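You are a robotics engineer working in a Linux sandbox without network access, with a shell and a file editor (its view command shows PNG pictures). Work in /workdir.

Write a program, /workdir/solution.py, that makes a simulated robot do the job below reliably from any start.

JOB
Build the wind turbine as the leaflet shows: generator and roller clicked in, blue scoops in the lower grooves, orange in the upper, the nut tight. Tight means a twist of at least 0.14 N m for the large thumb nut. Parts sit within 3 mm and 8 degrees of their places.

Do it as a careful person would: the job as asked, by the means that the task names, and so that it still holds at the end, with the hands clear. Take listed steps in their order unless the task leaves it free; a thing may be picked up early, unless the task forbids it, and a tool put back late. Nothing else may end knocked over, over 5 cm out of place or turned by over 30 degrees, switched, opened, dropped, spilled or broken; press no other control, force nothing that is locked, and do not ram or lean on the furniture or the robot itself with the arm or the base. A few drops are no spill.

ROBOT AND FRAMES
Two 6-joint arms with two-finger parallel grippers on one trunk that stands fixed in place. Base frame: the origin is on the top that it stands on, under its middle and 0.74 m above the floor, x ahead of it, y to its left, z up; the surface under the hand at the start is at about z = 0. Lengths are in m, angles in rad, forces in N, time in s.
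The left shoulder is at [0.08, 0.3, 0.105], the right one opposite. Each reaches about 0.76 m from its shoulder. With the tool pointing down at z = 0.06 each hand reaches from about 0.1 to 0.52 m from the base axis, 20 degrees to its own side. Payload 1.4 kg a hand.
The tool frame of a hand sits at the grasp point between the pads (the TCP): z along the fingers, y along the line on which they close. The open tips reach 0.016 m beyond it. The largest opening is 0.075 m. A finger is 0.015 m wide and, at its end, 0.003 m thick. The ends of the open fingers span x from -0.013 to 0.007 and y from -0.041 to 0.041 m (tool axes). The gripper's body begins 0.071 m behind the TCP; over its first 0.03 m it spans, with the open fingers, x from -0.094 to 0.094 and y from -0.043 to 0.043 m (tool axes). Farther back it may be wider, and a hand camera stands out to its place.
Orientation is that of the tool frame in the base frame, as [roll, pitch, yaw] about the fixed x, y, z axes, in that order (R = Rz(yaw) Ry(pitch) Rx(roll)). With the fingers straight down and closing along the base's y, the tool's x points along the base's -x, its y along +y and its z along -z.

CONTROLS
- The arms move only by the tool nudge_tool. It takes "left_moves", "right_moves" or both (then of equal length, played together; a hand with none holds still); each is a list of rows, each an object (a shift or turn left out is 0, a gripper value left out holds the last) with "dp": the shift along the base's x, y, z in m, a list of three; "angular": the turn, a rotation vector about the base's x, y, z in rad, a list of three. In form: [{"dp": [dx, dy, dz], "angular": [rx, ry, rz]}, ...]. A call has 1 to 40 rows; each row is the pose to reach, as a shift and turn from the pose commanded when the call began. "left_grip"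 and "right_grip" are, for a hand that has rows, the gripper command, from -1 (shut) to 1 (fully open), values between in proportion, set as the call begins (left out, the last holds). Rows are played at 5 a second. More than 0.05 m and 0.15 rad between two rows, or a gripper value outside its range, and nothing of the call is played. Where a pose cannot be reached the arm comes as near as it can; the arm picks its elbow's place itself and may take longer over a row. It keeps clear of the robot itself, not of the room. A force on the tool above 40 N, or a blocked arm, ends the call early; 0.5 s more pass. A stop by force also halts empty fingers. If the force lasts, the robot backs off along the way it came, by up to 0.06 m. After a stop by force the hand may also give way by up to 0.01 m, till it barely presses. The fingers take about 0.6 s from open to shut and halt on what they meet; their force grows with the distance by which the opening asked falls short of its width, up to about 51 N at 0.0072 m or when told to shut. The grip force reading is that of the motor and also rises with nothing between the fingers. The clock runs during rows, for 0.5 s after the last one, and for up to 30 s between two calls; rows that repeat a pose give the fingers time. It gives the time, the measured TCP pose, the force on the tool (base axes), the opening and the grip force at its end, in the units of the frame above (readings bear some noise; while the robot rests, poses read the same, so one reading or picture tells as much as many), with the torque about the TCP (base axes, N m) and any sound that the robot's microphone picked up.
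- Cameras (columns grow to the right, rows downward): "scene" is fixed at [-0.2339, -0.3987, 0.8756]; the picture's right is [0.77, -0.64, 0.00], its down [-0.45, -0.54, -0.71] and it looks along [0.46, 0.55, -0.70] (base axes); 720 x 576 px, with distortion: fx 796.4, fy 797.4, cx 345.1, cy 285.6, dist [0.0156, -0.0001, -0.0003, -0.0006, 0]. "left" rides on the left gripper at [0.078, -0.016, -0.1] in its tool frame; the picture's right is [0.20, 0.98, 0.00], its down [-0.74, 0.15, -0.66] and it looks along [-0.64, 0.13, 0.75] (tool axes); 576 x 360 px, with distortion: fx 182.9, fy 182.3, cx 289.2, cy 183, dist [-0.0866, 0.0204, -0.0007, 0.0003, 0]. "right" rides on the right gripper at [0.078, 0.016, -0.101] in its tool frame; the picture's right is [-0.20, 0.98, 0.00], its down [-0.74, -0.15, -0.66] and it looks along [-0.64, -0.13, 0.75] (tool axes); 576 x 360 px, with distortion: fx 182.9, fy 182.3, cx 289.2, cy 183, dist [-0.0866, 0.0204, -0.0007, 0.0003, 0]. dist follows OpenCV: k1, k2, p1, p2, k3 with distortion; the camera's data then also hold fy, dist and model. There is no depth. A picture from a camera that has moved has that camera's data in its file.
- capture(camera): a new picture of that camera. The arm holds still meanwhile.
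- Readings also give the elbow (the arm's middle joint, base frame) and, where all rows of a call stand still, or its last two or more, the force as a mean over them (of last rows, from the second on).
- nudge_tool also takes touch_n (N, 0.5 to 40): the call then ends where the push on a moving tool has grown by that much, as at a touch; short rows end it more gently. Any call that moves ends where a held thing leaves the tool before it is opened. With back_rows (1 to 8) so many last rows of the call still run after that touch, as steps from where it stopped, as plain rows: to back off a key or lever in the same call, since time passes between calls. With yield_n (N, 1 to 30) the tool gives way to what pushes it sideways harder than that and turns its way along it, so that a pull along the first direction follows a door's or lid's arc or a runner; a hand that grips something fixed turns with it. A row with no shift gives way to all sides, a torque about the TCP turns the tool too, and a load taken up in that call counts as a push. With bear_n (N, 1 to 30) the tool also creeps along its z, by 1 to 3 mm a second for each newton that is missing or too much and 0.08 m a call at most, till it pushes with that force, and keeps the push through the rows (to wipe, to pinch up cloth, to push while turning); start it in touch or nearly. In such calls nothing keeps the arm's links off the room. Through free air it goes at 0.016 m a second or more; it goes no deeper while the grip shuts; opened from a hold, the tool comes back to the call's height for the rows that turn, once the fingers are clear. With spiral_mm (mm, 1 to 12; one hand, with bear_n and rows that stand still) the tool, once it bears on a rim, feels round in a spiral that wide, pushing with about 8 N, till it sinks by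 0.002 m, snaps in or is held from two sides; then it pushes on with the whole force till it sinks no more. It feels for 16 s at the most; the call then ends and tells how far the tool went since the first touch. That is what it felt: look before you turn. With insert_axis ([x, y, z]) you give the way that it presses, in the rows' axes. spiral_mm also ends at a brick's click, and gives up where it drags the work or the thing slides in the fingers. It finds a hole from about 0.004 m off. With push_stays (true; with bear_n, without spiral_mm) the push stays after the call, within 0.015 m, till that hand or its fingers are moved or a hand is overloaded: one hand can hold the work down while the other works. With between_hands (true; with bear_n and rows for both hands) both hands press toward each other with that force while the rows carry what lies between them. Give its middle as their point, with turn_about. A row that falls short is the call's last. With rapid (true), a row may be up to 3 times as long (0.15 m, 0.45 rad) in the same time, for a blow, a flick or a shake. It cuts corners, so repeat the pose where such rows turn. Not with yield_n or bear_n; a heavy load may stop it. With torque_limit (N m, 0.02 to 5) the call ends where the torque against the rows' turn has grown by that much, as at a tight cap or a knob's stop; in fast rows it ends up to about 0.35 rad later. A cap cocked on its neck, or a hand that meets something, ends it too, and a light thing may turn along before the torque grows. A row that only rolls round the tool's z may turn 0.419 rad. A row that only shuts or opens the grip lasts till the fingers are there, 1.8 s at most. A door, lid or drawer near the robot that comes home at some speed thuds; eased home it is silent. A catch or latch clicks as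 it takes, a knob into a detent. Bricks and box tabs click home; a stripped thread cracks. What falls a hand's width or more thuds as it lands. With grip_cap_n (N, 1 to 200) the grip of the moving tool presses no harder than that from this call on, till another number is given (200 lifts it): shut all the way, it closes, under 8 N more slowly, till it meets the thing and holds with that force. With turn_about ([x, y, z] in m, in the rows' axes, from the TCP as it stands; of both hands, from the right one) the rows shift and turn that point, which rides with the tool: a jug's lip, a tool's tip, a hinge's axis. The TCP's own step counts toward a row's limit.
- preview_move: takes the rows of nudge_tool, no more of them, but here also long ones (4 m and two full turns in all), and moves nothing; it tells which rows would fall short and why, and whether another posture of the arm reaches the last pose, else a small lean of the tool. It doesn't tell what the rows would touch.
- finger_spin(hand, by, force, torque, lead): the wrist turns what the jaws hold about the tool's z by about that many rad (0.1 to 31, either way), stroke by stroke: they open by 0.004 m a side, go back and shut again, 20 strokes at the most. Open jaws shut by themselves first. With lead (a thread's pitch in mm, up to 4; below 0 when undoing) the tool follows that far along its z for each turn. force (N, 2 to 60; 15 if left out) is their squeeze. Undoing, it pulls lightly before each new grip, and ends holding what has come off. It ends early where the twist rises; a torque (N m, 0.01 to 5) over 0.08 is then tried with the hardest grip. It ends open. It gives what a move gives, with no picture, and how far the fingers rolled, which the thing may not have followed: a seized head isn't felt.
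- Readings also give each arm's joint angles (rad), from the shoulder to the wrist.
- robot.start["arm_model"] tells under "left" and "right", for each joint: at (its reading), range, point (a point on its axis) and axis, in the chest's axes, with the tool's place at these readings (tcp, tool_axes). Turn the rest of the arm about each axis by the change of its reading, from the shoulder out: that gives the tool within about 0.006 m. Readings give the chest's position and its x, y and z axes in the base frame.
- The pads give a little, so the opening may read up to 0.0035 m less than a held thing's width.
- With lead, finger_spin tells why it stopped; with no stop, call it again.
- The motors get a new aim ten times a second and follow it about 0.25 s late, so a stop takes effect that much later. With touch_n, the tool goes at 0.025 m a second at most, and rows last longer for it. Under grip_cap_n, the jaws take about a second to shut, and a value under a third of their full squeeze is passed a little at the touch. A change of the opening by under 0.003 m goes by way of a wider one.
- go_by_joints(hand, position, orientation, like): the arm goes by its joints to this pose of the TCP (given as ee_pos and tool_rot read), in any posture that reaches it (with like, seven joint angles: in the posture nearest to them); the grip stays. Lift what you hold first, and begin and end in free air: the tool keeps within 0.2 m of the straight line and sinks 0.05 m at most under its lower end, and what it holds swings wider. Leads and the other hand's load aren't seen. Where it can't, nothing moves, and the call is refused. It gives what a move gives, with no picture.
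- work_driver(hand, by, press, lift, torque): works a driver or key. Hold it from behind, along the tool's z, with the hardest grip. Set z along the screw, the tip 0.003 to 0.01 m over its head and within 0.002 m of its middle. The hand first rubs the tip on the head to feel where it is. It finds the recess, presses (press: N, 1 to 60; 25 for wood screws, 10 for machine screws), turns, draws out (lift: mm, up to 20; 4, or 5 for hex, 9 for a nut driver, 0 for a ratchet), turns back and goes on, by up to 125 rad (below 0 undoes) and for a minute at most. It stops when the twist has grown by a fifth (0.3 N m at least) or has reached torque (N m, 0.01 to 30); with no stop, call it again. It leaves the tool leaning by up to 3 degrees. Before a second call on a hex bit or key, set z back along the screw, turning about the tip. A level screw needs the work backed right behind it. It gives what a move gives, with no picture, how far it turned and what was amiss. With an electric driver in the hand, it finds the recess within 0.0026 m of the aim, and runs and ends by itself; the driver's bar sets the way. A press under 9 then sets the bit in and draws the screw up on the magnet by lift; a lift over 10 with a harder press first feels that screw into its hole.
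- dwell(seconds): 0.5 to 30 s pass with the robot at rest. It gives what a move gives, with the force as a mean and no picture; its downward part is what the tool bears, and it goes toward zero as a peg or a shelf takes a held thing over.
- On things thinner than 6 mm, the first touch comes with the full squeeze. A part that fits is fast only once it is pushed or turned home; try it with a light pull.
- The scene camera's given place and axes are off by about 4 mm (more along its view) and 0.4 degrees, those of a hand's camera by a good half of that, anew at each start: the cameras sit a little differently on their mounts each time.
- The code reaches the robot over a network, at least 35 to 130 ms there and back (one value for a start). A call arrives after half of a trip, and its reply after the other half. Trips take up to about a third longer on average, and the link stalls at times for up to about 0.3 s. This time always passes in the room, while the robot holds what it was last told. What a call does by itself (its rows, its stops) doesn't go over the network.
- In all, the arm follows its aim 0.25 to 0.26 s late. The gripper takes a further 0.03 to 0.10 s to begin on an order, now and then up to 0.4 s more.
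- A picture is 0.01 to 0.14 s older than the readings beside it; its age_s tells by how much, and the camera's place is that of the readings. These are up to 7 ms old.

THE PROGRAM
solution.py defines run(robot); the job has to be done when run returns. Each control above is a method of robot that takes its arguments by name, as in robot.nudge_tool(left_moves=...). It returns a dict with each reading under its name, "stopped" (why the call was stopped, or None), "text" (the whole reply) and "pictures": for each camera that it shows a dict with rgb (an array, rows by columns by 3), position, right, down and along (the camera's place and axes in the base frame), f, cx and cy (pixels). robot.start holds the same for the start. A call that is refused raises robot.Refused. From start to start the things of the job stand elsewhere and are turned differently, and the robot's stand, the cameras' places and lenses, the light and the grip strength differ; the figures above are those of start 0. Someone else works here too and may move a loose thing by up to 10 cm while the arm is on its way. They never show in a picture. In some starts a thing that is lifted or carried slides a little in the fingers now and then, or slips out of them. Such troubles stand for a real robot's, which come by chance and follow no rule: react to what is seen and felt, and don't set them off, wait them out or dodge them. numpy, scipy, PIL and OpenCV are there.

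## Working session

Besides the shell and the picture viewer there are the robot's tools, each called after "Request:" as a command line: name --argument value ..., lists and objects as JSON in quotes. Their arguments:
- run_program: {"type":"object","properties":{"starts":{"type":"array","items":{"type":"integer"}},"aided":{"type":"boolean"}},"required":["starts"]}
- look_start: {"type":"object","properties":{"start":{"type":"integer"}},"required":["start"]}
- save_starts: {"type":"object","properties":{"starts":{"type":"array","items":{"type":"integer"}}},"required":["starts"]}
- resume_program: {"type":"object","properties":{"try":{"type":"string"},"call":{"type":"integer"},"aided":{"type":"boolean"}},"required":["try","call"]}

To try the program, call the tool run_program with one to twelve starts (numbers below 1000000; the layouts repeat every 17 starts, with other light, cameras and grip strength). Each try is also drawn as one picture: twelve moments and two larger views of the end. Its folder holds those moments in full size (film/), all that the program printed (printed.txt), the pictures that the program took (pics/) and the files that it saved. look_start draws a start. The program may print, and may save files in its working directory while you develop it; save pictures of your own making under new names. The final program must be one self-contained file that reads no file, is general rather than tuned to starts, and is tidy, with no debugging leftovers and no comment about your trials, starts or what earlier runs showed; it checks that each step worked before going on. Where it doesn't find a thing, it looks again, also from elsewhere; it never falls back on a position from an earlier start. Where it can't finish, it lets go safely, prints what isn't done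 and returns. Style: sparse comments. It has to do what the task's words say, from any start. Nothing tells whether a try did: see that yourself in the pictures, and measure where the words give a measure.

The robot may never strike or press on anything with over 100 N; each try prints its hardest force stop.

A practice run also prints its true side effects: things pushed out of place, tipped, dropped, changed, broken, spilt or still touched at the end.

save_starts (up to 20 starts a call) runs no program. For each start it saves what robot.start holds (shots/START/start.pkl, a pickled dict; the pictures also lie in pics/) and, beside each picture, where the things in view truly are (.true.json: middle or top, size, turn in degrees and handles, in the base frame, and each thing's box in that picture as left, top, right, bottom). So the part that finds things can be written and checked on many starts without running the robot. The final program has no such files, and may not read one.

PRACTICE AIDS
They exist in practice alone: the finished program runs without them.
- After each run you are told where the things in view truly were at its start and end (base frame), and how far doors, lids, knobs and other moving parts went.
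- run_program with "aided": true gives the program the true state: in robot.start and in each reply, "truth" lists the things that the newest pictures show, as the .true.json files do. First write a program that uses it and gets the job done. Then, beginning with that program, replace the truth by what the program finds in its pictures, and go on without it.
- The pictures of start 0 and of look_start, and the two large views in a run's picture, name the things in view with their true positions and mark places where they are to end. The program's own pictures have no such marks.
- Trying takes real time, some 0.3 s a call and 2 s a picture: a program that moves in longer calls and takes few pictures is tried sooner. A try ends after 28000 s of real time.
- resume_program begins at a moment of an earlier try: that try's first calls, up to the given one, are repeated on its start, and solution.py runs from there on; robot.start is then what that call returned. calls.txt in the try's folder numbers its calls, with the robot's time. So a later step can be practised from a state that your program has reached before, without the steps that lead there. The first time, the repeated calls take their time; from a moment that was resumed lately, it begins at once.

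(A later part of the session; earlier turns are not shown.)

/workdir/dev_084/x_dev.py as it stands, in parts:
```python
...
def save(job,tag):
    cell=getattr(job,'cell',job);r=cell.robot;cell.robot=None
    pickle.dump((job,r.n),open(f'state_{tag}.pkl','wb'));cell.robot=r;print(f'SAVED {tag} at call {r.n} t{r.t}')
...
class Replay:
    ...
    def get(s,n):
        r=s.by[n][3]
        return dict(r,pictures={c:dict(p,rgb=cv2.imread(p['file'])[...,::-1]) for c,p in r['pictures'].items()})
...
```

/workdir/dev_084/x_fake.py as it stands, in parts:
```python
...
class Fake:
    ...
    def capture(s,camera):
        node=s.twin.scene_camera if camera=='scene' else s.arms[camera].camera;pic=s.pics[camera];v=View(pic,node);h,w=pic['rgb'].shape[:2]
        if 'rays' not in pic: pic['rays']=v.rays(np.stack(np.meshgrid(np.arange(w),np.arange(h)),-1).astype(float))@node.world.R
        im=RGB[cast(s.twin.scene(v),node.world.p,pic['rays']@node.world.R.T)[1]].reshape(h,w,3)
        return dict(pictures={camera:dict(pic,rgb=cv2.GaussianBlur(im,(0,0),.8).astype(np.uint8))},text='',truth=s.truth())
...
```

View /workdir/runs/084_start8004/film.png

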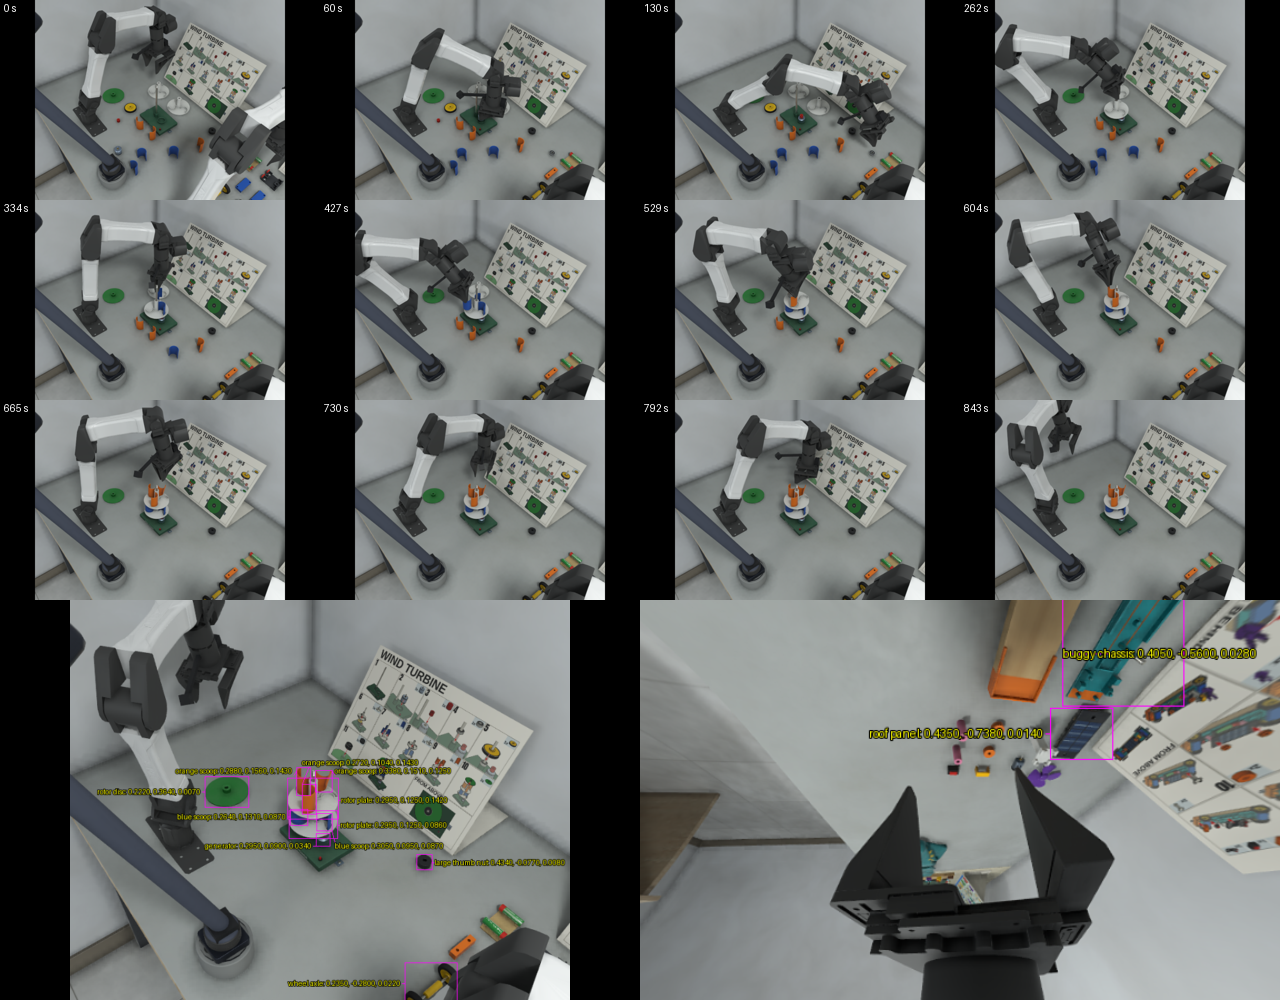

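View /workdir/tmp/a.png

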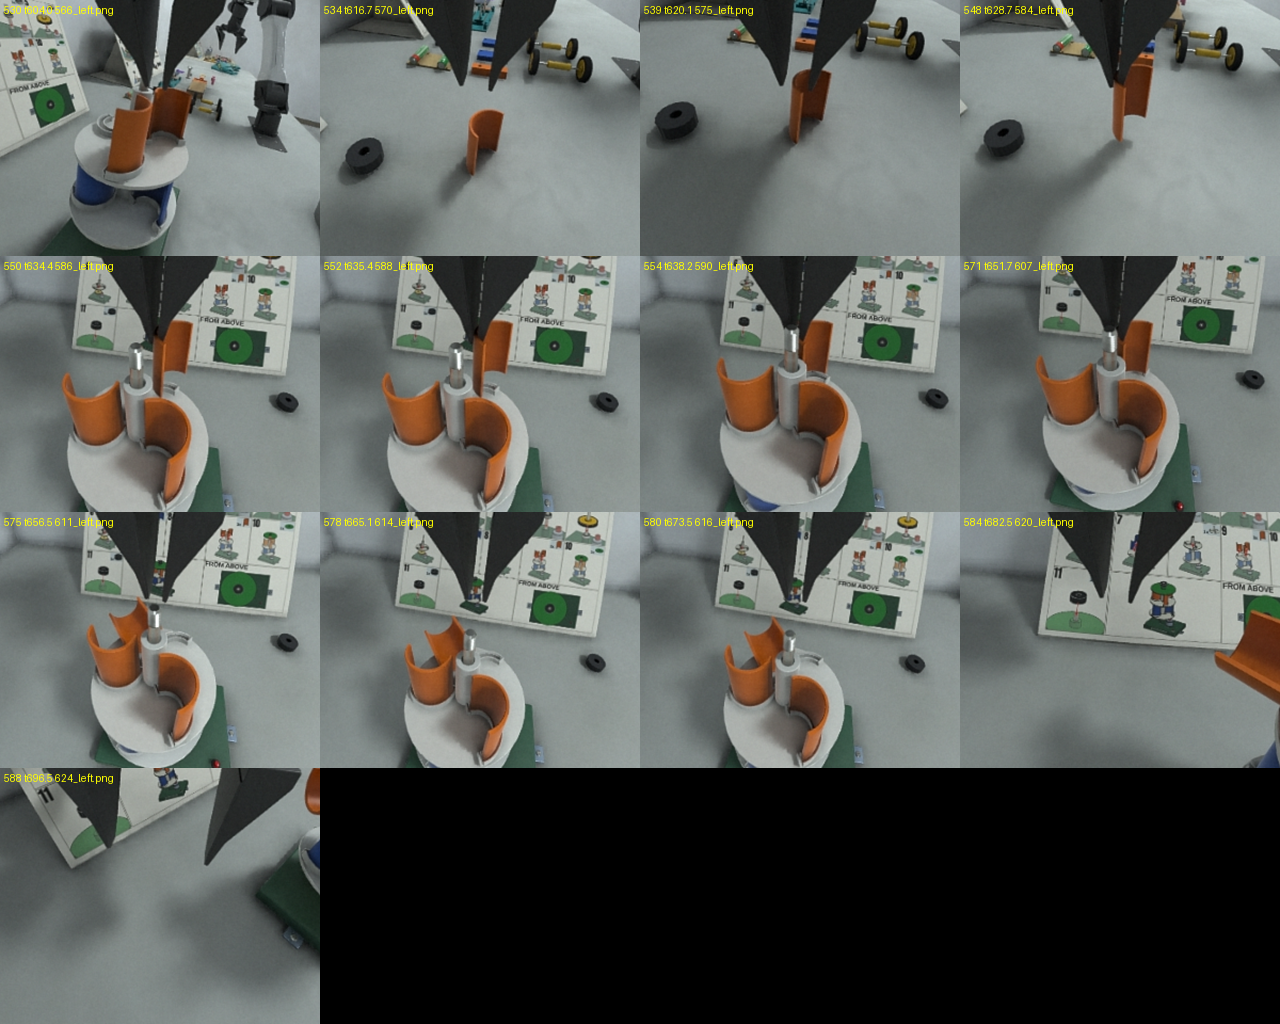

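```bash
cd /workdir; python3 -c "
from PIL import Image
import glob
o=Image.new('RGB',(1500,1100))
for k,n in enumerate(['588','590','607']):
    a=Image.open(f'runs/084_start8004/pics/{n}_left.png').rotate(180).crop((240,160,340,270)).resize((500,550),Image.BICUBIC);o.paste(a,(k*500,0))
a=Image.open(f'runs/084_start8004/pics/611_left.png').rotate(180).crop((220,190,330,311)).resize((500,550),Image.BICUBIC);o.paste(a,(0,550))
for k,n in enumerate(['587','612']):
    a=Image.open(f'runs/084_start8004/pics/{n}_scene.png').crop((290,200,410,332)).resize((500,550),Image.BICUBIC);o.paste(a,(500+k*500,550))
o.save('tmp/b.png')"; cat dev/f_arm.py
```

```text
from e_find import *


# ------------------------------------------------------------- moving arms

class Setback(Exception):
    """A step did not work out."""


class Unseen(Setback):
    """A thing has been looked for from everywhere."""


class Slipped(Setback):
    """A part has left the fingers."""


WIDEST = 0.075


class Arm:
    def __init__(self, cell, hand):
        self.cell, self.hand, self.calibrated, self.surveys = cell, hand, False, 0
        self.parked, self.goal, self.shunned = False, None, []
        self.held, self.held_gap, self.opening, self.stopover = None, 0.0, WIDEST, None
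        self.slack = np.array([2, 3.7, 4.5, 10, 11.5, 11.5]) * 1e-3
        self.aim = self.reading = self.pose_in(cell.robot.start)
        self.tool = Tool(hand, inverse(hand, self.reading))
        self.camera = Node(camera_mount(hand), self.tool)
        self.fingers = [Node(Pose(), self.tool, kind) for kind in ('finger+', 'finger-')]
        self.palm, self.links, self.fittings = Node(Pose(), self.tool, 'palm'), Node(Pose()), Node(Pose(), self.tool)
        cell.belief.assume(self.tool, np.diag(Tool.VARIANCE)).assume(self.camera, doubt(1.8, 2, 0.25, 0.25))
        self.read(cell.robot.start)

    def pose_in(self, reply):
        turn = Rotation.from_euler('xyz', reply[self.hand + '_tool_rot'])
        return Pose(reply[self.hand + '_ee_pos'], turn.as_matrix())

    def read(self, reply):
        self.reading, self.gap = self.pose_in(reply), reply[self.hand + '_finger_gap']
        self.joints = list(reply[self.hand + '_joint angles'])
        self.force, self.torque = (np.array(reply[self.hand + key]) for key in ('_contact_force', '_wrist_torque'))
        self.cell.belief.fade(self.tool, self.tool.follow(inverse(self.hand, self.reading)), Tool.VARIANCE)
        for finger, side in zip(self.fingers, (1, -1)):
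            finger.state = Pose((0, side * self.gap / 2, 0))
        self.links.state, self.links.shape = self.tool.seat, Shape(Balls(*link_balls(self.hand, self.tool.angles)))
        centres, radii = hand_balls(self.hand, round(self.gap / MM))
        behind = centres[:, 2] < -0.06
        self.fittings.shape = Shape(Balls(centres[behind], radii[behind] + 5 * MM))

    def rows(self, aims):
        steps = [aim.minus(self.aim) for aim in aims]
        return {self.hand + '_moves': [{'dp': step[:3].tolist(), 'angular': step[3:].tolist()} for step in steps]}

    def play(self, aims, gap=None, **options):
        """Sends the aims as rows; gives the last reply."""
        aims = [row for start, aim in zip([self.aim, *aims], aims) for row in self.ramp(aim, 0.24, start)]
        self.parked = False
        if gap is not None:
            options[self.hand + '_grip'] = float(np.clip(2 * gap / WIDEST - 1, -1, 1))
        for first in range(0, len(aims), 40):
            batch = aims[first:first + 40]
            reply = self.cell.take(self.cell.robot.nudge_tool(**self.rows(batch), **options))
            if reply['stopped'] or 'out of reach' in reply['text']:
                self.aim = self.reading
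                break
            self.aim = batch[-1]
        self.check_hold()
        return reply

    def inch(self, shift=(0, 0, 0)):
        """A tiny step to an absolute aim, which the arm keeps more closely than a row."""
        robot, aim = self.cell.robot, self.aim.shifted(shift)
        try:
            reply = robot.go_by_joints(hand=self.hand, position=aim.p.tolist(), like=self.joints,
                                       orientation=Rotation.from_matrix(aim.R).as_euler('xyz').tolist())
        except robot.Refused:
            reply = robot.nudge_tool(**self.rows([aim]))
        self.cell.take(reply)
        self.aim = self.reading if reply['stopped'] else aim
        self.check_hold()

    def check_hold(self):
        """After a slip the fingers open on the spot, as they may have shut on a thinner end of the part."""
        if self.held and self.gap < max(self.held_gap - 5 * MM, 1.2 * MM):
            part, self.held = self.held, None
            self.cell.lost.append(Node(on_table(part.world), None, part.kind))
            self.grip(self.held_gap + 8 * MM)
            raise Slipped(f'the {part.kind} slipped out of the fingers')

    def ramp(self, aim, speed, start=None):
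        """Aims along a straight line."""
        start = start or self.aim
        step = aim.minus(start)
        rows = int(max(norm(step[:3]) / (0.2 * speed), norm(step[3:]) / 0.14)) + 1
        return [start.plus(step * (i + 1) / rows) for i in range(rows)]

    def grip(self, gap, force=200):
        self.play([self.aim] * (3 if gap else 5), gap, grip_cap_n=force)

    def aim_for(self, pose):
        angles = self.tool.angles_for(pose)
        if self.tool.room(angles) < -0.02:
            raise Setback('a pose is out of reach')
        return self.tool.reading_at(angles)

    def lag(self):
        return inverse(self.hand, self.aim) - self.tool.q

    def slide(self, pose, speed=0.06):
        """A straight move. Each joint's aim leads by the slack that friction takes up."""
        goal, lag = inverse(self.hand, self.aim_for(pose)), np.clip(self.lag(), -1.6 * self.slack, 1.6 * self.slack)
        way = np.tanh((goal - self.tool.q) / 0.002)
        lead = lag + (self.slack * way - lag * np.abs(way)) * np.where(lag * np.sign(way) > self.slack / 2, 0.4, 1)
        start, aim = (forward(self.hand, angles + lead)[0] for angles in (self.tool.q, goal))
        return self.play(self.ramp(aim, speed, start) + [aim])

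    def sink(self, point, goal, steer_above=0.0, press=5.0):
        """Steers a point of the tool down to a goal by millimetres. At a touch it eases off and ends."""
        forces, leads = [], []
        for count in range(25):
            miss = goal - self.tool.world(point)
            if miss[2] > -0.5 * MM:
                break
            self.inch(np.r_[np.clip(0.65 * miss[:2], -2 * MM, 2 * MM) * (-miss[2] > steer_above), -MM])
            forces.append(self.force[2])
            leads.append(self.aim.p - self.reading.p)
            strain = leads[-1] - np.median(leads[:4], axis=0)
            if forces[-1] > min(max(forces[:4]), 10) + press or count > 3 and norm(strain) > (1.5 + 0.4 * press) * MM:
                self.inch(-0.8 * strain)
                break
        debug('   sink', *forces)

    def rise(self):
        """Straight up over everything, leaning outward as the wrist demands."""
        pose, across = self.tool.world, self.tool.axes[1]
        lean = 0.5 + self.tool.angles[1:4].sum()
        self.slide(pose.plus(np.r_[max(0.265 - pose.p[2], 0) * UP, -max(lean, 0) * across]), 0.12)

    def lift(self, height, speed=0.03):
        """Straight up by this much; where the wrist is at its end, the hand leans outward a little."""
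        poses = [self.tool.world.plus(np.r_[height * UP, -lean * self.tool.axes[1]]) for lean in np.arange(8) * 0.02]
        self.slide(max(poses, key=lambda pose: min(self.tool.room(self.tool.angles_for(pose)), -0.01)), speed)

    def clearance(self, postures, obstacles, gap=None, load=None):
        """Least distance of the arm and its load from the obstacles in each posture."""
        hand, radii = hand_balls(self.hand, round((self.gap if gap is None else gap) / MM))
        if load is not None:
            hand, radii = np.vstack([hand, load]), np.r_[radii, np.zeros(len(load))]
        centres, own = [], []
        for angles in postures:
            links, link_radii = link_balls(self.hand, angles)
            balls = forward(self.hand, angles)[0](hand)
            own.append(np.min(Balls(links[:7], link_radii[:7] - 5 * MM).distance(balls) - radii))
            centres.append(np.vstack([links[3:], balls]))
        radii = np.tile(np.r_[link_radii[3:], radii], len(postures))
        centres = self.tool.seat(np.vstack(centres))
        distance = centres[:, 2] + np.where(radii < 5 * MM, 0.012, 0)
        for thing in obstacles:
            near = np.flatnonzero(norm(centres - thing.world(thing.shape.middle)) < thing.shape.size + radii + 0.05)
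            for solid in thing.shape.solids if len(near) else ():
                distance[near] = np.minimum(distance[near], solid.distance(thing.world.local(centres[near])))
        return np.minimum((distance - radii).reshape(len(postures), -1).min(1), own)

    def can_take(self, pose, margin, gap=None):
        angles = self.tool.angles_for(pose)
        return self.tool.room(angles) > 0.02 and self.clearance([angles], self.cell.obstacles(self), gap)[0] > margin

    def would_go(self, pose):
        """Whether the robot, which keeps well clear of itself, would go straight to this pose."""
        return 'fall short' not in self.cell.robot.preview_move(**self.rows([self.aim_for(pose)]))['text']

    def dislike(self, pose):
        """An added cost for poses like those at which something has gone wrong."""
        widths = (0.05, 0.05, 0.2, 0.45, 0.45, 0.45)
        return sum(5 * np.exp(-norm(pose.minus(other) / widths) ** 2) for other in self.shunned)

    def load(self):
        return self.held.state(skin(self.held.kind)) if self.held else None

    def posture(self, bearing, reach, height, tilt, swivel=0.0):
        spot = arm_root(self.hand) * (1, 1, 0) + polar(bearing, reach, height)
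        return inverse(self.hand, Pose(spot, hand_rotation(bearing, tilt) @ rot_z(-swivel)))

    def stops_near(self, angles, scattered):
        """Postures by way of which this one may be left or reached, with so many scattered round it."""
        pose = self.tool.pose_at(angles)
        shifts = [*np.outer((0.03, 0.07, 0.12), UP), *polar(pose.yaw + np.arange(8) * np.pi / 4, 0.07, 0.03)]
        stops = [self.tool.angles_for(pose.shifted(shift)) for shift in shifts]
        stops += [self.posture(angles[0], *stop, angles[5] * share) for stop in STOPS for share in (0, 1)]
        for batch in angles + np.random.default_rng(0).normal(0, 0.22, (scattered, 8, 6)):
            free = self.clearance(batch, self.cell.obstacles(self), load=self.load())
            stops.append(batch[np.argmax(np.minimum(free, [self.tool.room(q) for q in batch]))])
        return [q for q in stops if self.tool.room(q) > 0.02]

    def route(self, goal):
        """Postures that lead to the goal clear of everything known."""
        start, obstacles, load = self.tool.angles, self.cell.obstacles(self), self.load()
        ends = [self.tool.pose_at(angles) for angles in (start, goal)]
        at_ends = self.clearance([start, goal], obstacles, load=load)
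        for margin, flare, scattered in ROUTINGS if self.calibrated else WARY_ROUTINGS:
            stops = [start, goal] + self.stops_near(start, scattered) + self.stops_near(goal, scattered)
            lengths = cdist(stops * JOINT_WEIGHTS, stops * JOINT_WEIGHTS) + 0.03
            costs, clear = lengths.copy(), set()
            while True:
                before = dijkstra(costs, indices=1, return_predecessors=True)[1]
                if before[0] < 0:
                    break
                path = [0]
                while path[-1] != 1:
                    path.append(before[path[-1]])
                for i, j in set(zip(path, path[1:])) - clear:
                    between = np.linspace(stops[i], stops[j], int(lengths[i, j] / 0.008))
                    spots = np.array([self.tool.pose_at(angles).p for angles in between])
                    eased = [min(room, 0.7 * room) - MM + flare * np.maximum(norm(spots - end.p) - 0.025, 0)
                             for room, end in zip(at_ends, ends)]
                    if np.any(self.clearance(between, obstacles, load=load) < np.minimum(margin, np.minimum(*eased))):
                        costs[i, j] = costs[j, i] = np.inf
                        break
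                    clear.add((i, j))
                else:
                    return [stops[i] for i in path]
        raise Setback('there is no free way for the arm')

    def leg(self, start, end):
        """Aims from one posture to another, the closer together the nearer the arm is to something."""
        shares = np.linspace(0, 1, int(norm((end - start) * JOINT_WEIGHTS) / 0.006) + 2)
        postures = start + shares[:, None] * (end - start)
        poses = [forward(self.hand, angles)[0] for angles in postures]
        steps = np.array([later.minus(earlier) for earlier, later in zip(poses, poses[1:])])
        way = np.r_[0, np.cumsum(np.maximum(norm(steps[:, :3]), 0.3 * norm(steps[:, 3:])))]
        stride = np.clip(0.7 * self.clearance(postures, self.cell.obstacles(self), load=self.load()), 6 * MM, 0.04)
        stride[[0, -1]] = np.minimum(stride[[0, -1]], 0.02)
        stride = (stride + 0.35 * np.abs(way[:, None] - way)).min(1)
        rows = np.r_[0, np.cumsum(np.diff(way) / stride[1:])]
        shares = np.interp(np.linspace(0, rows[-1], int(rows[-1]) + 2)[1:], rows, shares)
        return [self.tool.reading_at(start + share * (end - start)) for share in shares]

    def go_to(self, posture):
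        """Goes to a posture by a free way."""
        if self.tool.room(posture) < 0:
            raise Setback('a pose is out of reach')
        path = self.route(posture)
        aims = self.ramp(self.tool.reading_at(path[0]), 0.1)
        for start, end in zip(path, path[1:]):
            aims += self.leg(start, end)
        reply = self.play(aims + aims[-1:] * 2)
        if reply['stopped'] or norm(self.tool.world.p - self.tool.pose_at(posture).p) > 0.025:
            raise Setback(f'the {self.hand} arm stopped short')
        self.slack += 0.1 * (np.abs(self.lag()) - self.slack) * (np.abs(path[-1] - path[-2]) > 0.05)

    def travel(self, pose):
        self.goal = pose
        try:
            self.go_to(self.tool.angles_for(pose))
        except Setback as trouble:
            if not isinstance(trouble, Slipped):
                self.shun()
            raise

    def shun(self):
        self.shunned.append(self.goal)


JOINT_WEIGHTS = np.array([0.35, 0.35, 0.3, 0.22, 0.2, 0.2])
STOPS = ((0.2, 0.14, 0.1), (0.24, 0.27, 0.5), (0.36, 0.28, 0.55), (0.33, 0.15, 0.25))
# Tries at a route: its margin, how fast that grows from a cramped end, and how many postures are scattered.
ROUTINGS = (0.025, 0.3, 0), (0.012, 0.15, 0), (0.012, 0.1, 25), (0.007, 0.04, 25)
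WARY_ROUTINGS = (0.05, 0.2, 0), (0.03, 0.1, 0), (0.025, 0.1, 25)
```

View /workdir/tmp/b.png

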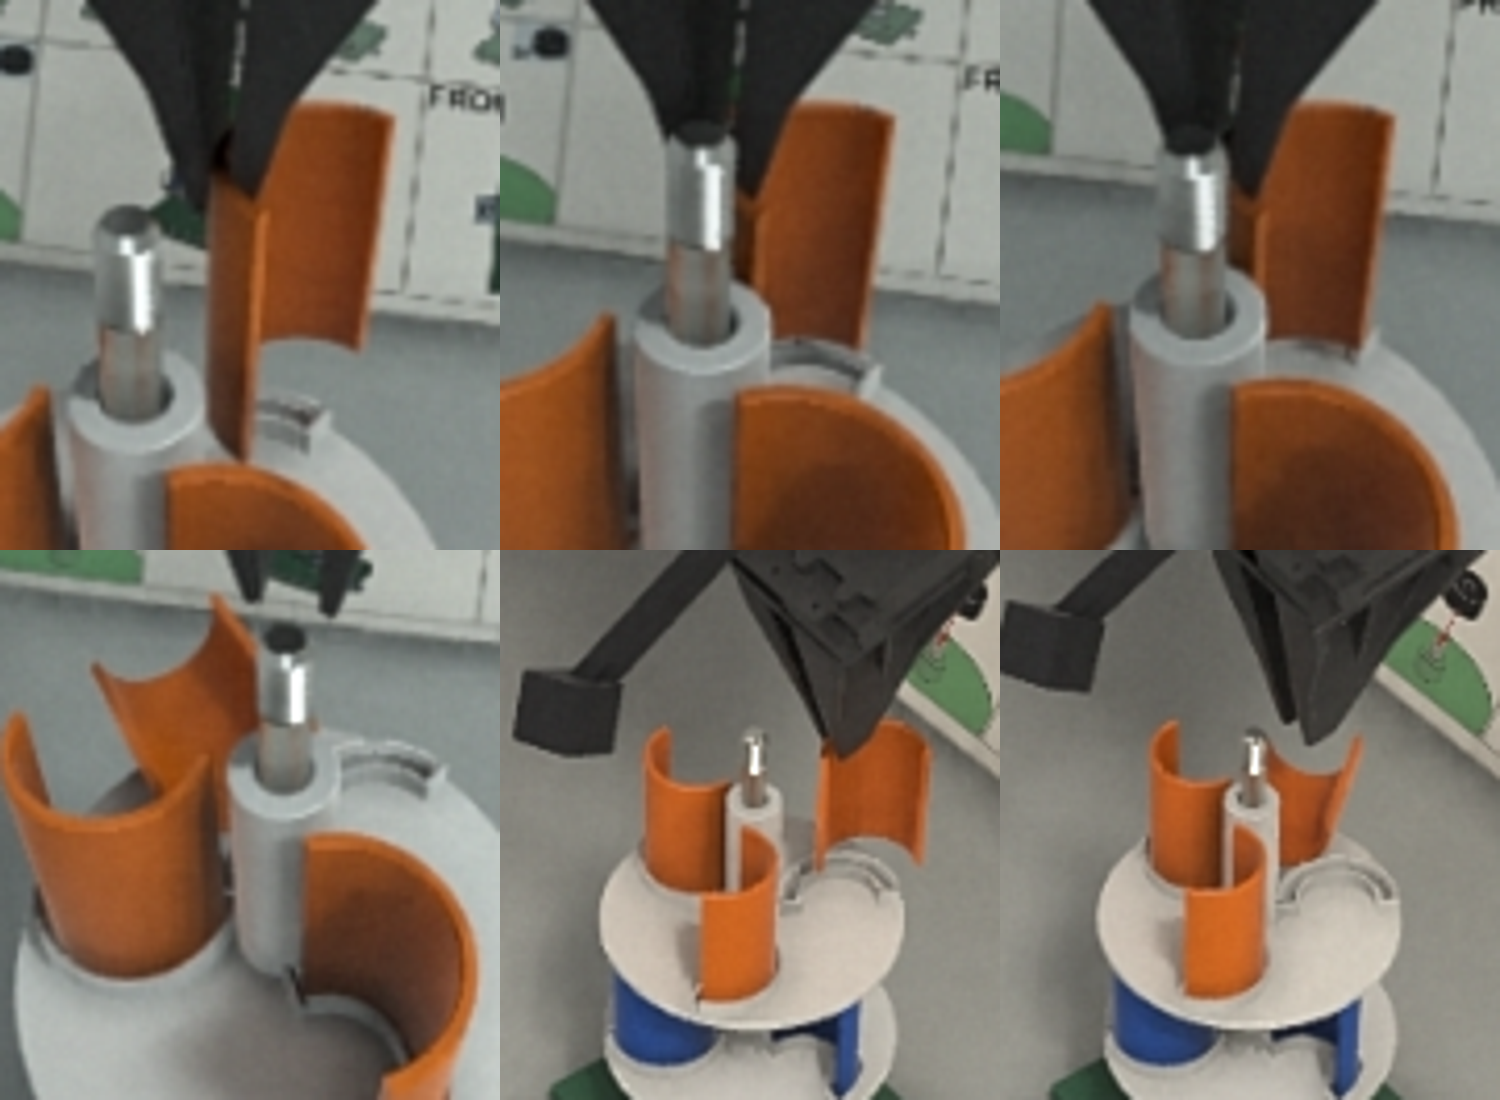

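```bash
cd /workdir; cat stub_probe.py; cat dev/x_dev.py; cat > stub_truth.py <<'EOF'
def run(robot):
    print(robot.start['text'][:1500])
    for cam in ('left', 'scene'):
        r = robot.capture(camera=cam)
        for t in r['truth']:
            if any(w in str(t.get('name')) for w in ('scoop', 'plate')):
                print(cam, t)
EOF
cp stub_truth.py solution.py
```

```text
import sys,pickle,time
sys.path.insert(0, '/workdir/dev')
from x_dev import *
def run(robot):
    robot.start['pictures']=robot.capture(camera='scene')['pictures'];cell=Cell(robot);rng=np.random.default_rng(1);out=[];t0=time.time()
    left,right=cell.arms
    root=arm_root('left')*(1,1,0)
    while len(out)<420 and time.time()-t0<420:
        arm=left if len(out)%3 else right
        b=rng.uniform(-100,70)*DEG;z=rng.choice([.002,.01,.03,.05,.07])
        if arm is left: yaw=b+rng.uniform(-125,125)*DEG;tilt=rng.choice([0,0,10,20,30,45])*DEG
        else: b=rng.uniform(-100,0)*DEG;yaw=(83+rng.uniform(-100,100))*DEG;tilt=rng.choice([20,30,45,55])*DEG
        poses=[grasp_pose(root+polar(b,r,z),yaw,tilt) for r in np.arange(.215,.06,-.004)]
        ok=[joint_room(inverse(arm.hand,p))>0.01 for p in poses]
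        poses=[p for p,o in zip(poses,ok) if o]
        if len(poses)<8: continue
        free=arm.clearance([inverse(arm.hand,p) for p in poses],cell.obstacles(arm))
        if free.min()>.015 or free[0]<.005: continue
        via=Pose((.33,.3 if arm is left else -.05,.15),hand_rotation(0 if arm is left else .7,.2))
        try: r=robot.preview_move(**arm.rows([via]+poses))
        except robot.Refused as e: print(e);continue
        out.append((arm.hand,b,yaw,tilt,[(p.p,p.R) for p in poses],r['text']))
    pickle.dump((out,{k:v for k,v in robot.start.items() if k!='pictures'}),open('probe.pkl','wb'));print(len(out),time.time()-t0)
    for o in out[:4]: print(o[-1][:500])
import os
os.environ['OPENBLAS_NUM_THREADS']='1'
from x_util import *
import g_cell
from g_cell import *
LOG=[1]
class Tap:
    def __init__(s,robot,n=0): s.r=robot;s.start=robot.start;s.Refused=robot.Refused;s.n=n;s.t=robot.start.get('time',0);s.truth=robot.start.get('truth') or [];s.last=robot.start;LOG[0] and pickle.dump((n,robot.start),open('start.pkl','wb'))
    def __getattr__(s,name):
        if name.startswith('_') or name=='r': raise AttributeError(name)
        def call(**k):
            s.n+=1;r=getattr(s.r,name)(**k);s.t=r.get('time',s.t)
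            if name=='capture': s.truth=(s.truth if s.prev=='capture' else [])+(r.get('truth') or [])
            else: s.last=r;s.truth=r.get('truth') or s.truth
            s.prev=name
            if LOG[0]:
                with open('log.pkl','ab') as f: pickle.dump((s.n,name,k,dict(r,pictures={c:{a:b for a,b in p.items() if a!='rgb'} for c,p in (r.get('pictures') or {}).items()})),f)
            extra=[l for l in r['text'].split('\n') if l and not l.startswith(('stops so far','time','left_','right_','chest','left joints','right joints'))] if name!='capture' else [l for l in r['text'].split('\n') if l.startswith('heard')]
            if extra: print(f'  [{s.n} t{s.t}]',' | '.join(extra)[:300])
            return r
        return call
    prev=''
def err(cell,t):
    c=[x for x in cell.robot.truth if KIND.get(x['name'])==t.kind]
    if not c: return None
    mid=t.world((.009*(t.kind in SCOOPS),0,t.shape.height/2))
    x=min(c,key=lambda x:norm(mid-x['centre']))
    if norm(mid-x['centre'])>.03 and len(c)<KIT[t.kind]: return None
    e=list(((mid-x['centre'])*1000).round(1))
    if t.kind in('plate',)+SCOOPS: e.append(round(wrap(t.world.yaw-true_pose(x).yaw,2*np.pi/(3 if t.kind=='plate' else 1))/DEG,1))
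    return '('+' '.join(f'{v:g}' for v in e)+(f' tilt {x["tilt"]}/{t.world.lean/DEG:.1f}' if x['tilt'] or t.world.lean>.01 else '')+')'
_update=Cell.update
VERBOSE=[0]
def update(self,views,reaches=(5,3,2)):
    t0=time.time();o,odd=_update(self,views,reaches);r=self.robot
    for v in views: cv2.imwrite(f'v{r.n:04d}_{"s" if v.node is self.scene_camera else "h"}.jpg',overlay(v,o,2)[...,::-1] if v.node is self.scene_camera else overlay(v,o,2)[::-1,::-1,::-1])
    if odd or VERBOSE[0]: print(f'  [{r.n} t{r.t}] look',matched(o),f'{time.time()-t0:.1f}s','ODD' if odd else '',*[f'{t.kind}{err(self,t)}' for t in odd])
    return o,odd
Cell.update=update
_add=Cell.add_loose
def add_loose(self,part,view):
    _add(self,part,view);print(f'  [{self.robot.n}] found',part.kind,(part.world.p*1000).round(),err(self,part))
Cell.add_loose=add_loose
def save(job,tag):
    cell=getattr(job,'cell',job);r=cell.robot;cell.robot=None
    pickle.dump((job,r.n),open(f'state_{tag}.pkl','wb'));cell.robot=r;print(f'SAVED {tag} at call {r.n} t{r.t}')
def load(robot,path):
    job,n=pickle.load(open('/workdir/runs/'+path+'.pkl','rb'));cell=getattr(job,'cell',job);cell.robot=Tap(robot,n);cell.__dict__.setdefault('lost',[]);cell.__dict__.setdefault('maybe_fallen',None);[a.__dict__.setdefault('stopover',None) for a in cell.arms]
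    SHAPES['other kit']=cell.bounds[-1].shape
    for t in cell.things()+cell.fixtures+cell.bounds: t.shape=SHAPES[t.kind]
    return job
def report(cell): print('errors',*[f'{t.kind}{err(cell,t)}' for t in cell.things()[1:]])
from i_job import *
def truth_of(cell,t):
    c=[x for x in cell.robot.truth if KIND.get(x['name'])==t.kind]
    mid=t.world((.009*(t.kind in SCOOPS),0,t.shape.height/2))
    return min(c,key=lambda x:norm(mid-x['centre'])) if c else None
def f1(v): return ' '.join(f'{x:.1f}'.replace('.0','') for x in v)
def gauge(cell):
    if not hasattr(cell,'true_shaft'):
        e=[t.world((.009*(t.kind in SCOOPS),0,t.shape.height/2))-x['centre'] for t in cell.loose for x in [truth_of(cell,t)] if x]
        e=[v for v in e if norm(v)<.02]
        if len(e)<3: return np.zeros(3)
        cell.true_shaft=np.r_[np.round((cell.base.world.p-np.median(e,0)-(.045,.025,0))[:2]/.05)*.05+(.045,.025),0]
    return cell.base.world.p-cell.true_shaft
def tell(cell,t,tag=''):
    x=truth_of(cell,t);b=gauge(cell);mid=t.world((.009*(t.kind in SCOOPS),0,t.shape.height/2))
    print(f'[{cell.robot.n}]',tag,t.kind,'est',f1((t.world.p-cell.base.world.p)*1000),'lean',f1(t.world.R[:2,2]/DEG),*(('| err',f1((mid-b-x['centre'])*1e3),'| z',f1(np.array(x['foot_top_z'])*1000),'yaw',x['yaw'],'tilt',x['tilt']) if x else ()))
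def note(self,tag):
    cell=self.cell;a=cell.arms[0];part=a.held or cell.fitted[-1]
    x=truth_of(cell,part);b=gauge(cell);mid=part.world((.009*(part.kind in SCOOPS),0,part.shape.height/2))
    print(f'[{cell.robot.n}]',part.kind,tag,'off',f1((part.world.p-self.seat.world.p)*1e3),*(('| err',f1((mid-b-x['centre'])*1e3),'| foot',round(x['foot_top_z'][0]*1e3),'tilt',x['tilt'],f'({part.world.lean/DEG:.1f})') if x else ()),'| F',f1(a.force))
import i_job,h_plan,f_arm,e_find
for m in (i_job,h_plan,g_cell,f_arm,e_find): m.debug=print;m.note=note
def devrun(robot,*a,**k):
    import contextlib,re
    try:
        with open('v.txt','w') as f,contextlib.redirect_stdout(f): _devrun(robot,*a,**k)
    finally:
        L=open('v.txt').read().split('\n')
        print(*[l[:90] for l in L if re.match(r'Trying again: (?!the \w+ slipped)|STOP|CHECK|real|slid|misread|The |A plate|askew -?([5-9]|[0-9][0-9])',l) or 'pop' in l or 'out of reach' in l or 'force' in l][-14:],sep='\n')
        print('tries',''.join(l.split()[1][0] for l in L if ' entered ' in l))
def _devrun(robot,state=None,upto=14,at=None,hook=None):
    t0=time.time()
    if state:
        cell=load(robot,state)
        if at:
            cell.robot.n=at;cell.take(robot.start);cell.arms[0].aim=cell.arms[0].reading
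        if hook: hook(cell)
    else:
        cell=Cell(Tap(robot))
    try:
        if not state: persist(cell,cell.explore);gauge(cell);save(cell,'s0')
        for k,step in list(enumerate(LEAFLET))[len(cell.fitted):upto]:
            persist(cell,Step(cell,*step).run);tell(cell,cell.fitted[-1],'done');save(cell,f's{k+1}')
    except (Setback,robot.Refused) as e: print('STOPPED',e);save(cell,'end')
    withdraw(cell);print('real',round(time.time()-t0),'clicks',cell.clicks)
AIDED=[1]
def load_hold(robot,path):
    cell,n,arm,part,grasp=pickle.load(open('/workdir/runs/'+path+'.pkl','rb'));cell.robot=Tap(robot,n);SHAPES['other kit']=cell.bounds[-1].shape
    for t in cell.things()+cell.fixtures+cell.bounds+[x for a in cell.arms for x in a.fingers+[a.palm]]: t.shape=SHAPES[t.kind]
    take_over(arm,part,grasp);return cell

class Replay:
    class Refused(Exception): pass
    def __init__(s,run,after=0):
        import glob
        s.dir='/workdir/runs/'+run;LOG[0]=0;s.log=[];f=open(s.dir+'/log.pkl','rb');s.start=pickle.load(open(s.dir+'/start.pkl','rb'))[1]
        pics=(sorted((p for p in glob.glob(s.dir+'/pics/*.png') if '/000_' not in p),key=lambda p:int(p.split('/')[-1].split('_')[0])))
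        while f.peek(1):
            n,name,k,r=pickle.load(f)
            s.log.append((n,name,k,r))
        for n,_,_,r in s.log[::-1]:
            for c,p in r['pictures'].items():
                if pics: p['file']=pics.pop();assert c in p['file'],(n,c,p['file'])
        s.by={e[0]:e for e in s.log};s.n=max(after,s.log[0][0]-1)
    def get(s,n):
        r=s.by[n][3]
        return dict(r,pictures={c:dict(p,rgb=cv2.imread(p['file'])[...,::-1]) for c,p in r['pictures'].items()})
    def __getattr__(s,name):
        if name.startswith('_'): raise AttributeError(name)
        def call(**k):
            s.n+=1
            if s.n not in s.by or s.by[s.n][1]!=name: raise EOFError(f'replay ends at {s.n} {name}')
            return s.get(s.n)
        return call

def dropping(steps,seed):
    """practice only: lets go of the part once in each of these steps, somewhere on its way"""
    rng=np.random.default_rng(seed);_play=Arm.play;todo=set(steps)
    def play(self,aims,gap=None,**o):
        k=len(self.cell.fitted)
        if self.held and k in todo and sys._getframe(1).f_code.co_name=='go_to' and len(aims)>5:
            todo.discard(k);_play(self,aims[:rng.integers(1,len(aims)-2)])
            held,self.held=self.held,None;z=held.world.p
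            _play(self,[self.aim]*2,self.gap+.006);_play(self,[self.aim]*5,0);self.cell.view();self.cell.view(self)
            c=[x for x in self.cell.robot.truth if KIND.get(x['name'])==held.kind and all(norm(t.world((0,0,t.shape.height/2))-x['centre'])>.02 for t in self.cell.things() if t.kind==held.kind)]
            print('The test drop',self.cell.robot.n,held.kind,'from',f1(((z-self.cell.base.world.p)*1e3).round()),*(('to',f1(((np.array(c[0]['centre'])-self.cell.base.world.p)*1e3).round()),'tilt',c[0]['tilt']) if c else ()))
            self.held=held;self.check_hold();aims=self.ramp(aims[-1],.05)
        return _play(self,aims,gap,**o)
    Arm.play=play
```

Request:
resume_program --try "084_start8004" --call 570 --aided true

```text
start 8004: the program ran to its end; ended at 652 s after 2 calls; force stops 0; side effects: turbine scoop10 is still touched; picture: runs/085_start8004/film.png
truly, at the start (base frame, m): ball bearing middle [0.418, -0.199, 0.004], turned -91.0 degrees; drive wheel middle [0.239, 0.244, 0.007], turned 17.0 degrees; rotor plate middle [0.413, 0.257, 0.028], turned -92.0 degrees; blue scoop middle [0.076, -0.03, 0.026], turned -94.0 degrees; blue scoop middle [0.131, -0.001, 0.026], turned -60.0 degrees; blue scoop middle [0.232, -0.066, 0.026], turned -56.0 degrees; rotor plate middle [0.421, 0.119, 0.028], turned -90.0 degrees; orange scoop middle [0.336, -0.106, 0.026], turned -120.0 degrees; orange scoop middle [0.222, 0.05, 0.026], turned -149.0 degrees; orange scoop middle [0.204, 0.128, 0.026], turned 99.0 degrees; rotor disc middle [0.222, 0.364, 0.007], turned 26.0 degrees; generator middle [0.07, 0.077, 0.018], turned -138.0 degrees; drive roller middle [0.155, 0.212, 0.006], turned 68.0 degrees; large thumb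 nut middle [0.434, -0.077, 0.008], turned 84.0 degrees; solar battery middle [0.421, -0.268, 0.011], turned 90.0 degrees; axle keeper middle [0.345, -0.31, 0.005], turned -90.0 degrees
truly, at the end (base frame, m): rotor plate middle [0.295, 0.125, 0.142], turned -150.0 degrees; blue scoop middle [0.305, 0.095, 0.087], turned -89.0 degrees; blue scoop middle [0.264, 0.131, 0.087], turned 151.0 degrees; rotor plate middle [0.295, 0.125, 0.086], turned -89.0 degrees; orange scoop middle [0.324, 0.117, 0.149], turned -31.0 degrees; orange scoop middle [0.274, 0.102, 0.143], turned -150.0 degrees; orange scoop middle [0.286, 0.155, 0.143], turned 90.0 degrees; rotor disc middle [0.222, 0.364, 0.007], turned 26.0 degrees; generator middle [0.295, 0.09, 0.034], turned 174.0 degrees; large thumb nut middle [0.434, -0.077, 0.008], turned 84.0 degrees; turbine leaflet middle [0.594, 0.11, 0.133], turned -90.0 degrees; buggy chassis middle [0.405, -0.56, 0.028], turned -90.0 degrees; roof panel middle [0.435, -0.738, 0.014], turned -90.0 degrees; wheel axle middle [0.235, -0.28, 0.022], turned -90.0 degrees; bumper middle [0.345, -0.255, 0.007], turned -90.0 degrees; buggy leaflet middle [0.594, -0.56, 0.133], turned -90.0 degrees
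, -0.04]
right_finger_gap: 0.075
right_grip_force: 0.1
right_joint angles: [-1.201, 0.318, 0.0, 1.134, 1.377, 1.573, 0.002]
right_elbow: [0.0972, -0.395, 0.3559]
chest position: [-0.0, 0.0001, 0.105]
chest axes: [[1.0, 0.0, 0.0001], [0.0, 1.0, 0.0], [-0.0001, 0.0, 1.0]]
left {'name': 'rotor plate', 'centre': [0.295, 0.125, 0.142], 'size': [0.104, 0.104, 0.056], 'yaw': -150.0, 'tilt': 1, 'foot_top_z': [0.112, 0.171]}
left {'name': 'blue scoop', 'centre': [0.316, 0.148, 0.087], 'size': [0.036, 0.018, 0.052], 'yaw': 31.0, 'tilt': 0, 'foot_top_z': [0.061, 0.113]}
left {'name': 'blue scoop', 'centre': [0.305, 0.095, 0.087], 'size': [0.036, 0.018, 0.052], 'yaw': -89.0, 'tilt': 0, 'foot_top_z': [0.061, 0.113]}
left {'name': 'blue scoop', 'centre': [0.264, 0.131, 0.087], 'size': [0.036, 0.018, 0.052], 'yaw': 151.0, 'tilt': 0, 'foot_top_z': [0.061, 0.113]}
left {'name': 'rotor plate', 'centre': [0.295, 0.125, 0.086], 'size': [0.104, 0.104, 0.056], 'yaw': -89.0, 'tilt': 0, 'foot_top_z': [0.058, 0.114]}
left {'name': 'orange scoop', 'centre': [0.324, 0.117, 0.149], 'size': [0.036, 0.018, 0.052], 'yaw': -31.0, 'tilt': 6, 'foot_top_z': [0.121, 0.177]}
left {'name': 'orange scoop', 'centre': [0.274, 0.102, 0.143], 'size': [0.036, 0.018, 0.052], 'yaw': -150.0, 'tilt': 1, 'foot_top_z': [0.117, 0.169]}
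left {'name': 'orange scoop', 'centre': [0.286, 0.155, 0.143], 'size': [0.036, 0.018, 0.052], 'yaw': 90.0, 'tilt': 1, 'foot_top_z': [0.117, 0.169]}
scene {'name': 'rotor plate', 'centre': [0.295, 0.125, 0.142], 'size': [0.104, 0.104, 0.056], 'yaw': -150.0, 'tilt': 1, 'foot_top_z': [0.112, 0.171]}
scene {'name': 'blue scoop', 'centre': [0.305, 0.095, 0.087], 'size': [0.036, 0.018, 0.052], 'yaw': -89.0, 'tilt': 0, 'foot_top_z': [0.061, 0.113]}
scene {'name': 'blue scoop', 'centre': [0.264, 0.131, 0.087], 'size': [0.036, 0.018, 0.052], 'yaw': 151.0, 'tilt': 0, 'foot_top_z': [0.061, 0.113]}
scene {'name': 'rotor plate', 'centre': [0.295, 0.125, 0.086], 'size': [0.104, 0.104, 0.056], 'yaw': -89.0, 'tilt': 0, 'foot_top_z': [0.058, 0.114]}
scene {'name': 'orange scoop', 'centre': [0.324, 0.117, 0.149], 'size': [0.036, 0.018, 0.052], 'yaw': -31.0, 'tilt': 6, 'foot_top_z': [0.121, 0.177]}
scene {'name': 'orange scoop', 'centre': [0.274, 0.102, 0.143], 'size': [0.036, 0.018, 0.052], 'yaw': -150.0, 'tilt': 1, 'foot_top_z': [0.117, 0.169]}
scene {'name': 'orange scoop', 'centre': [0.286, 0.155, 0.143], 'size': [0.036, 0.018, 0.052], 'yaw': 90.0, 'tilt': 1, 'foot_top_z': [0.117, 0.169]}
```

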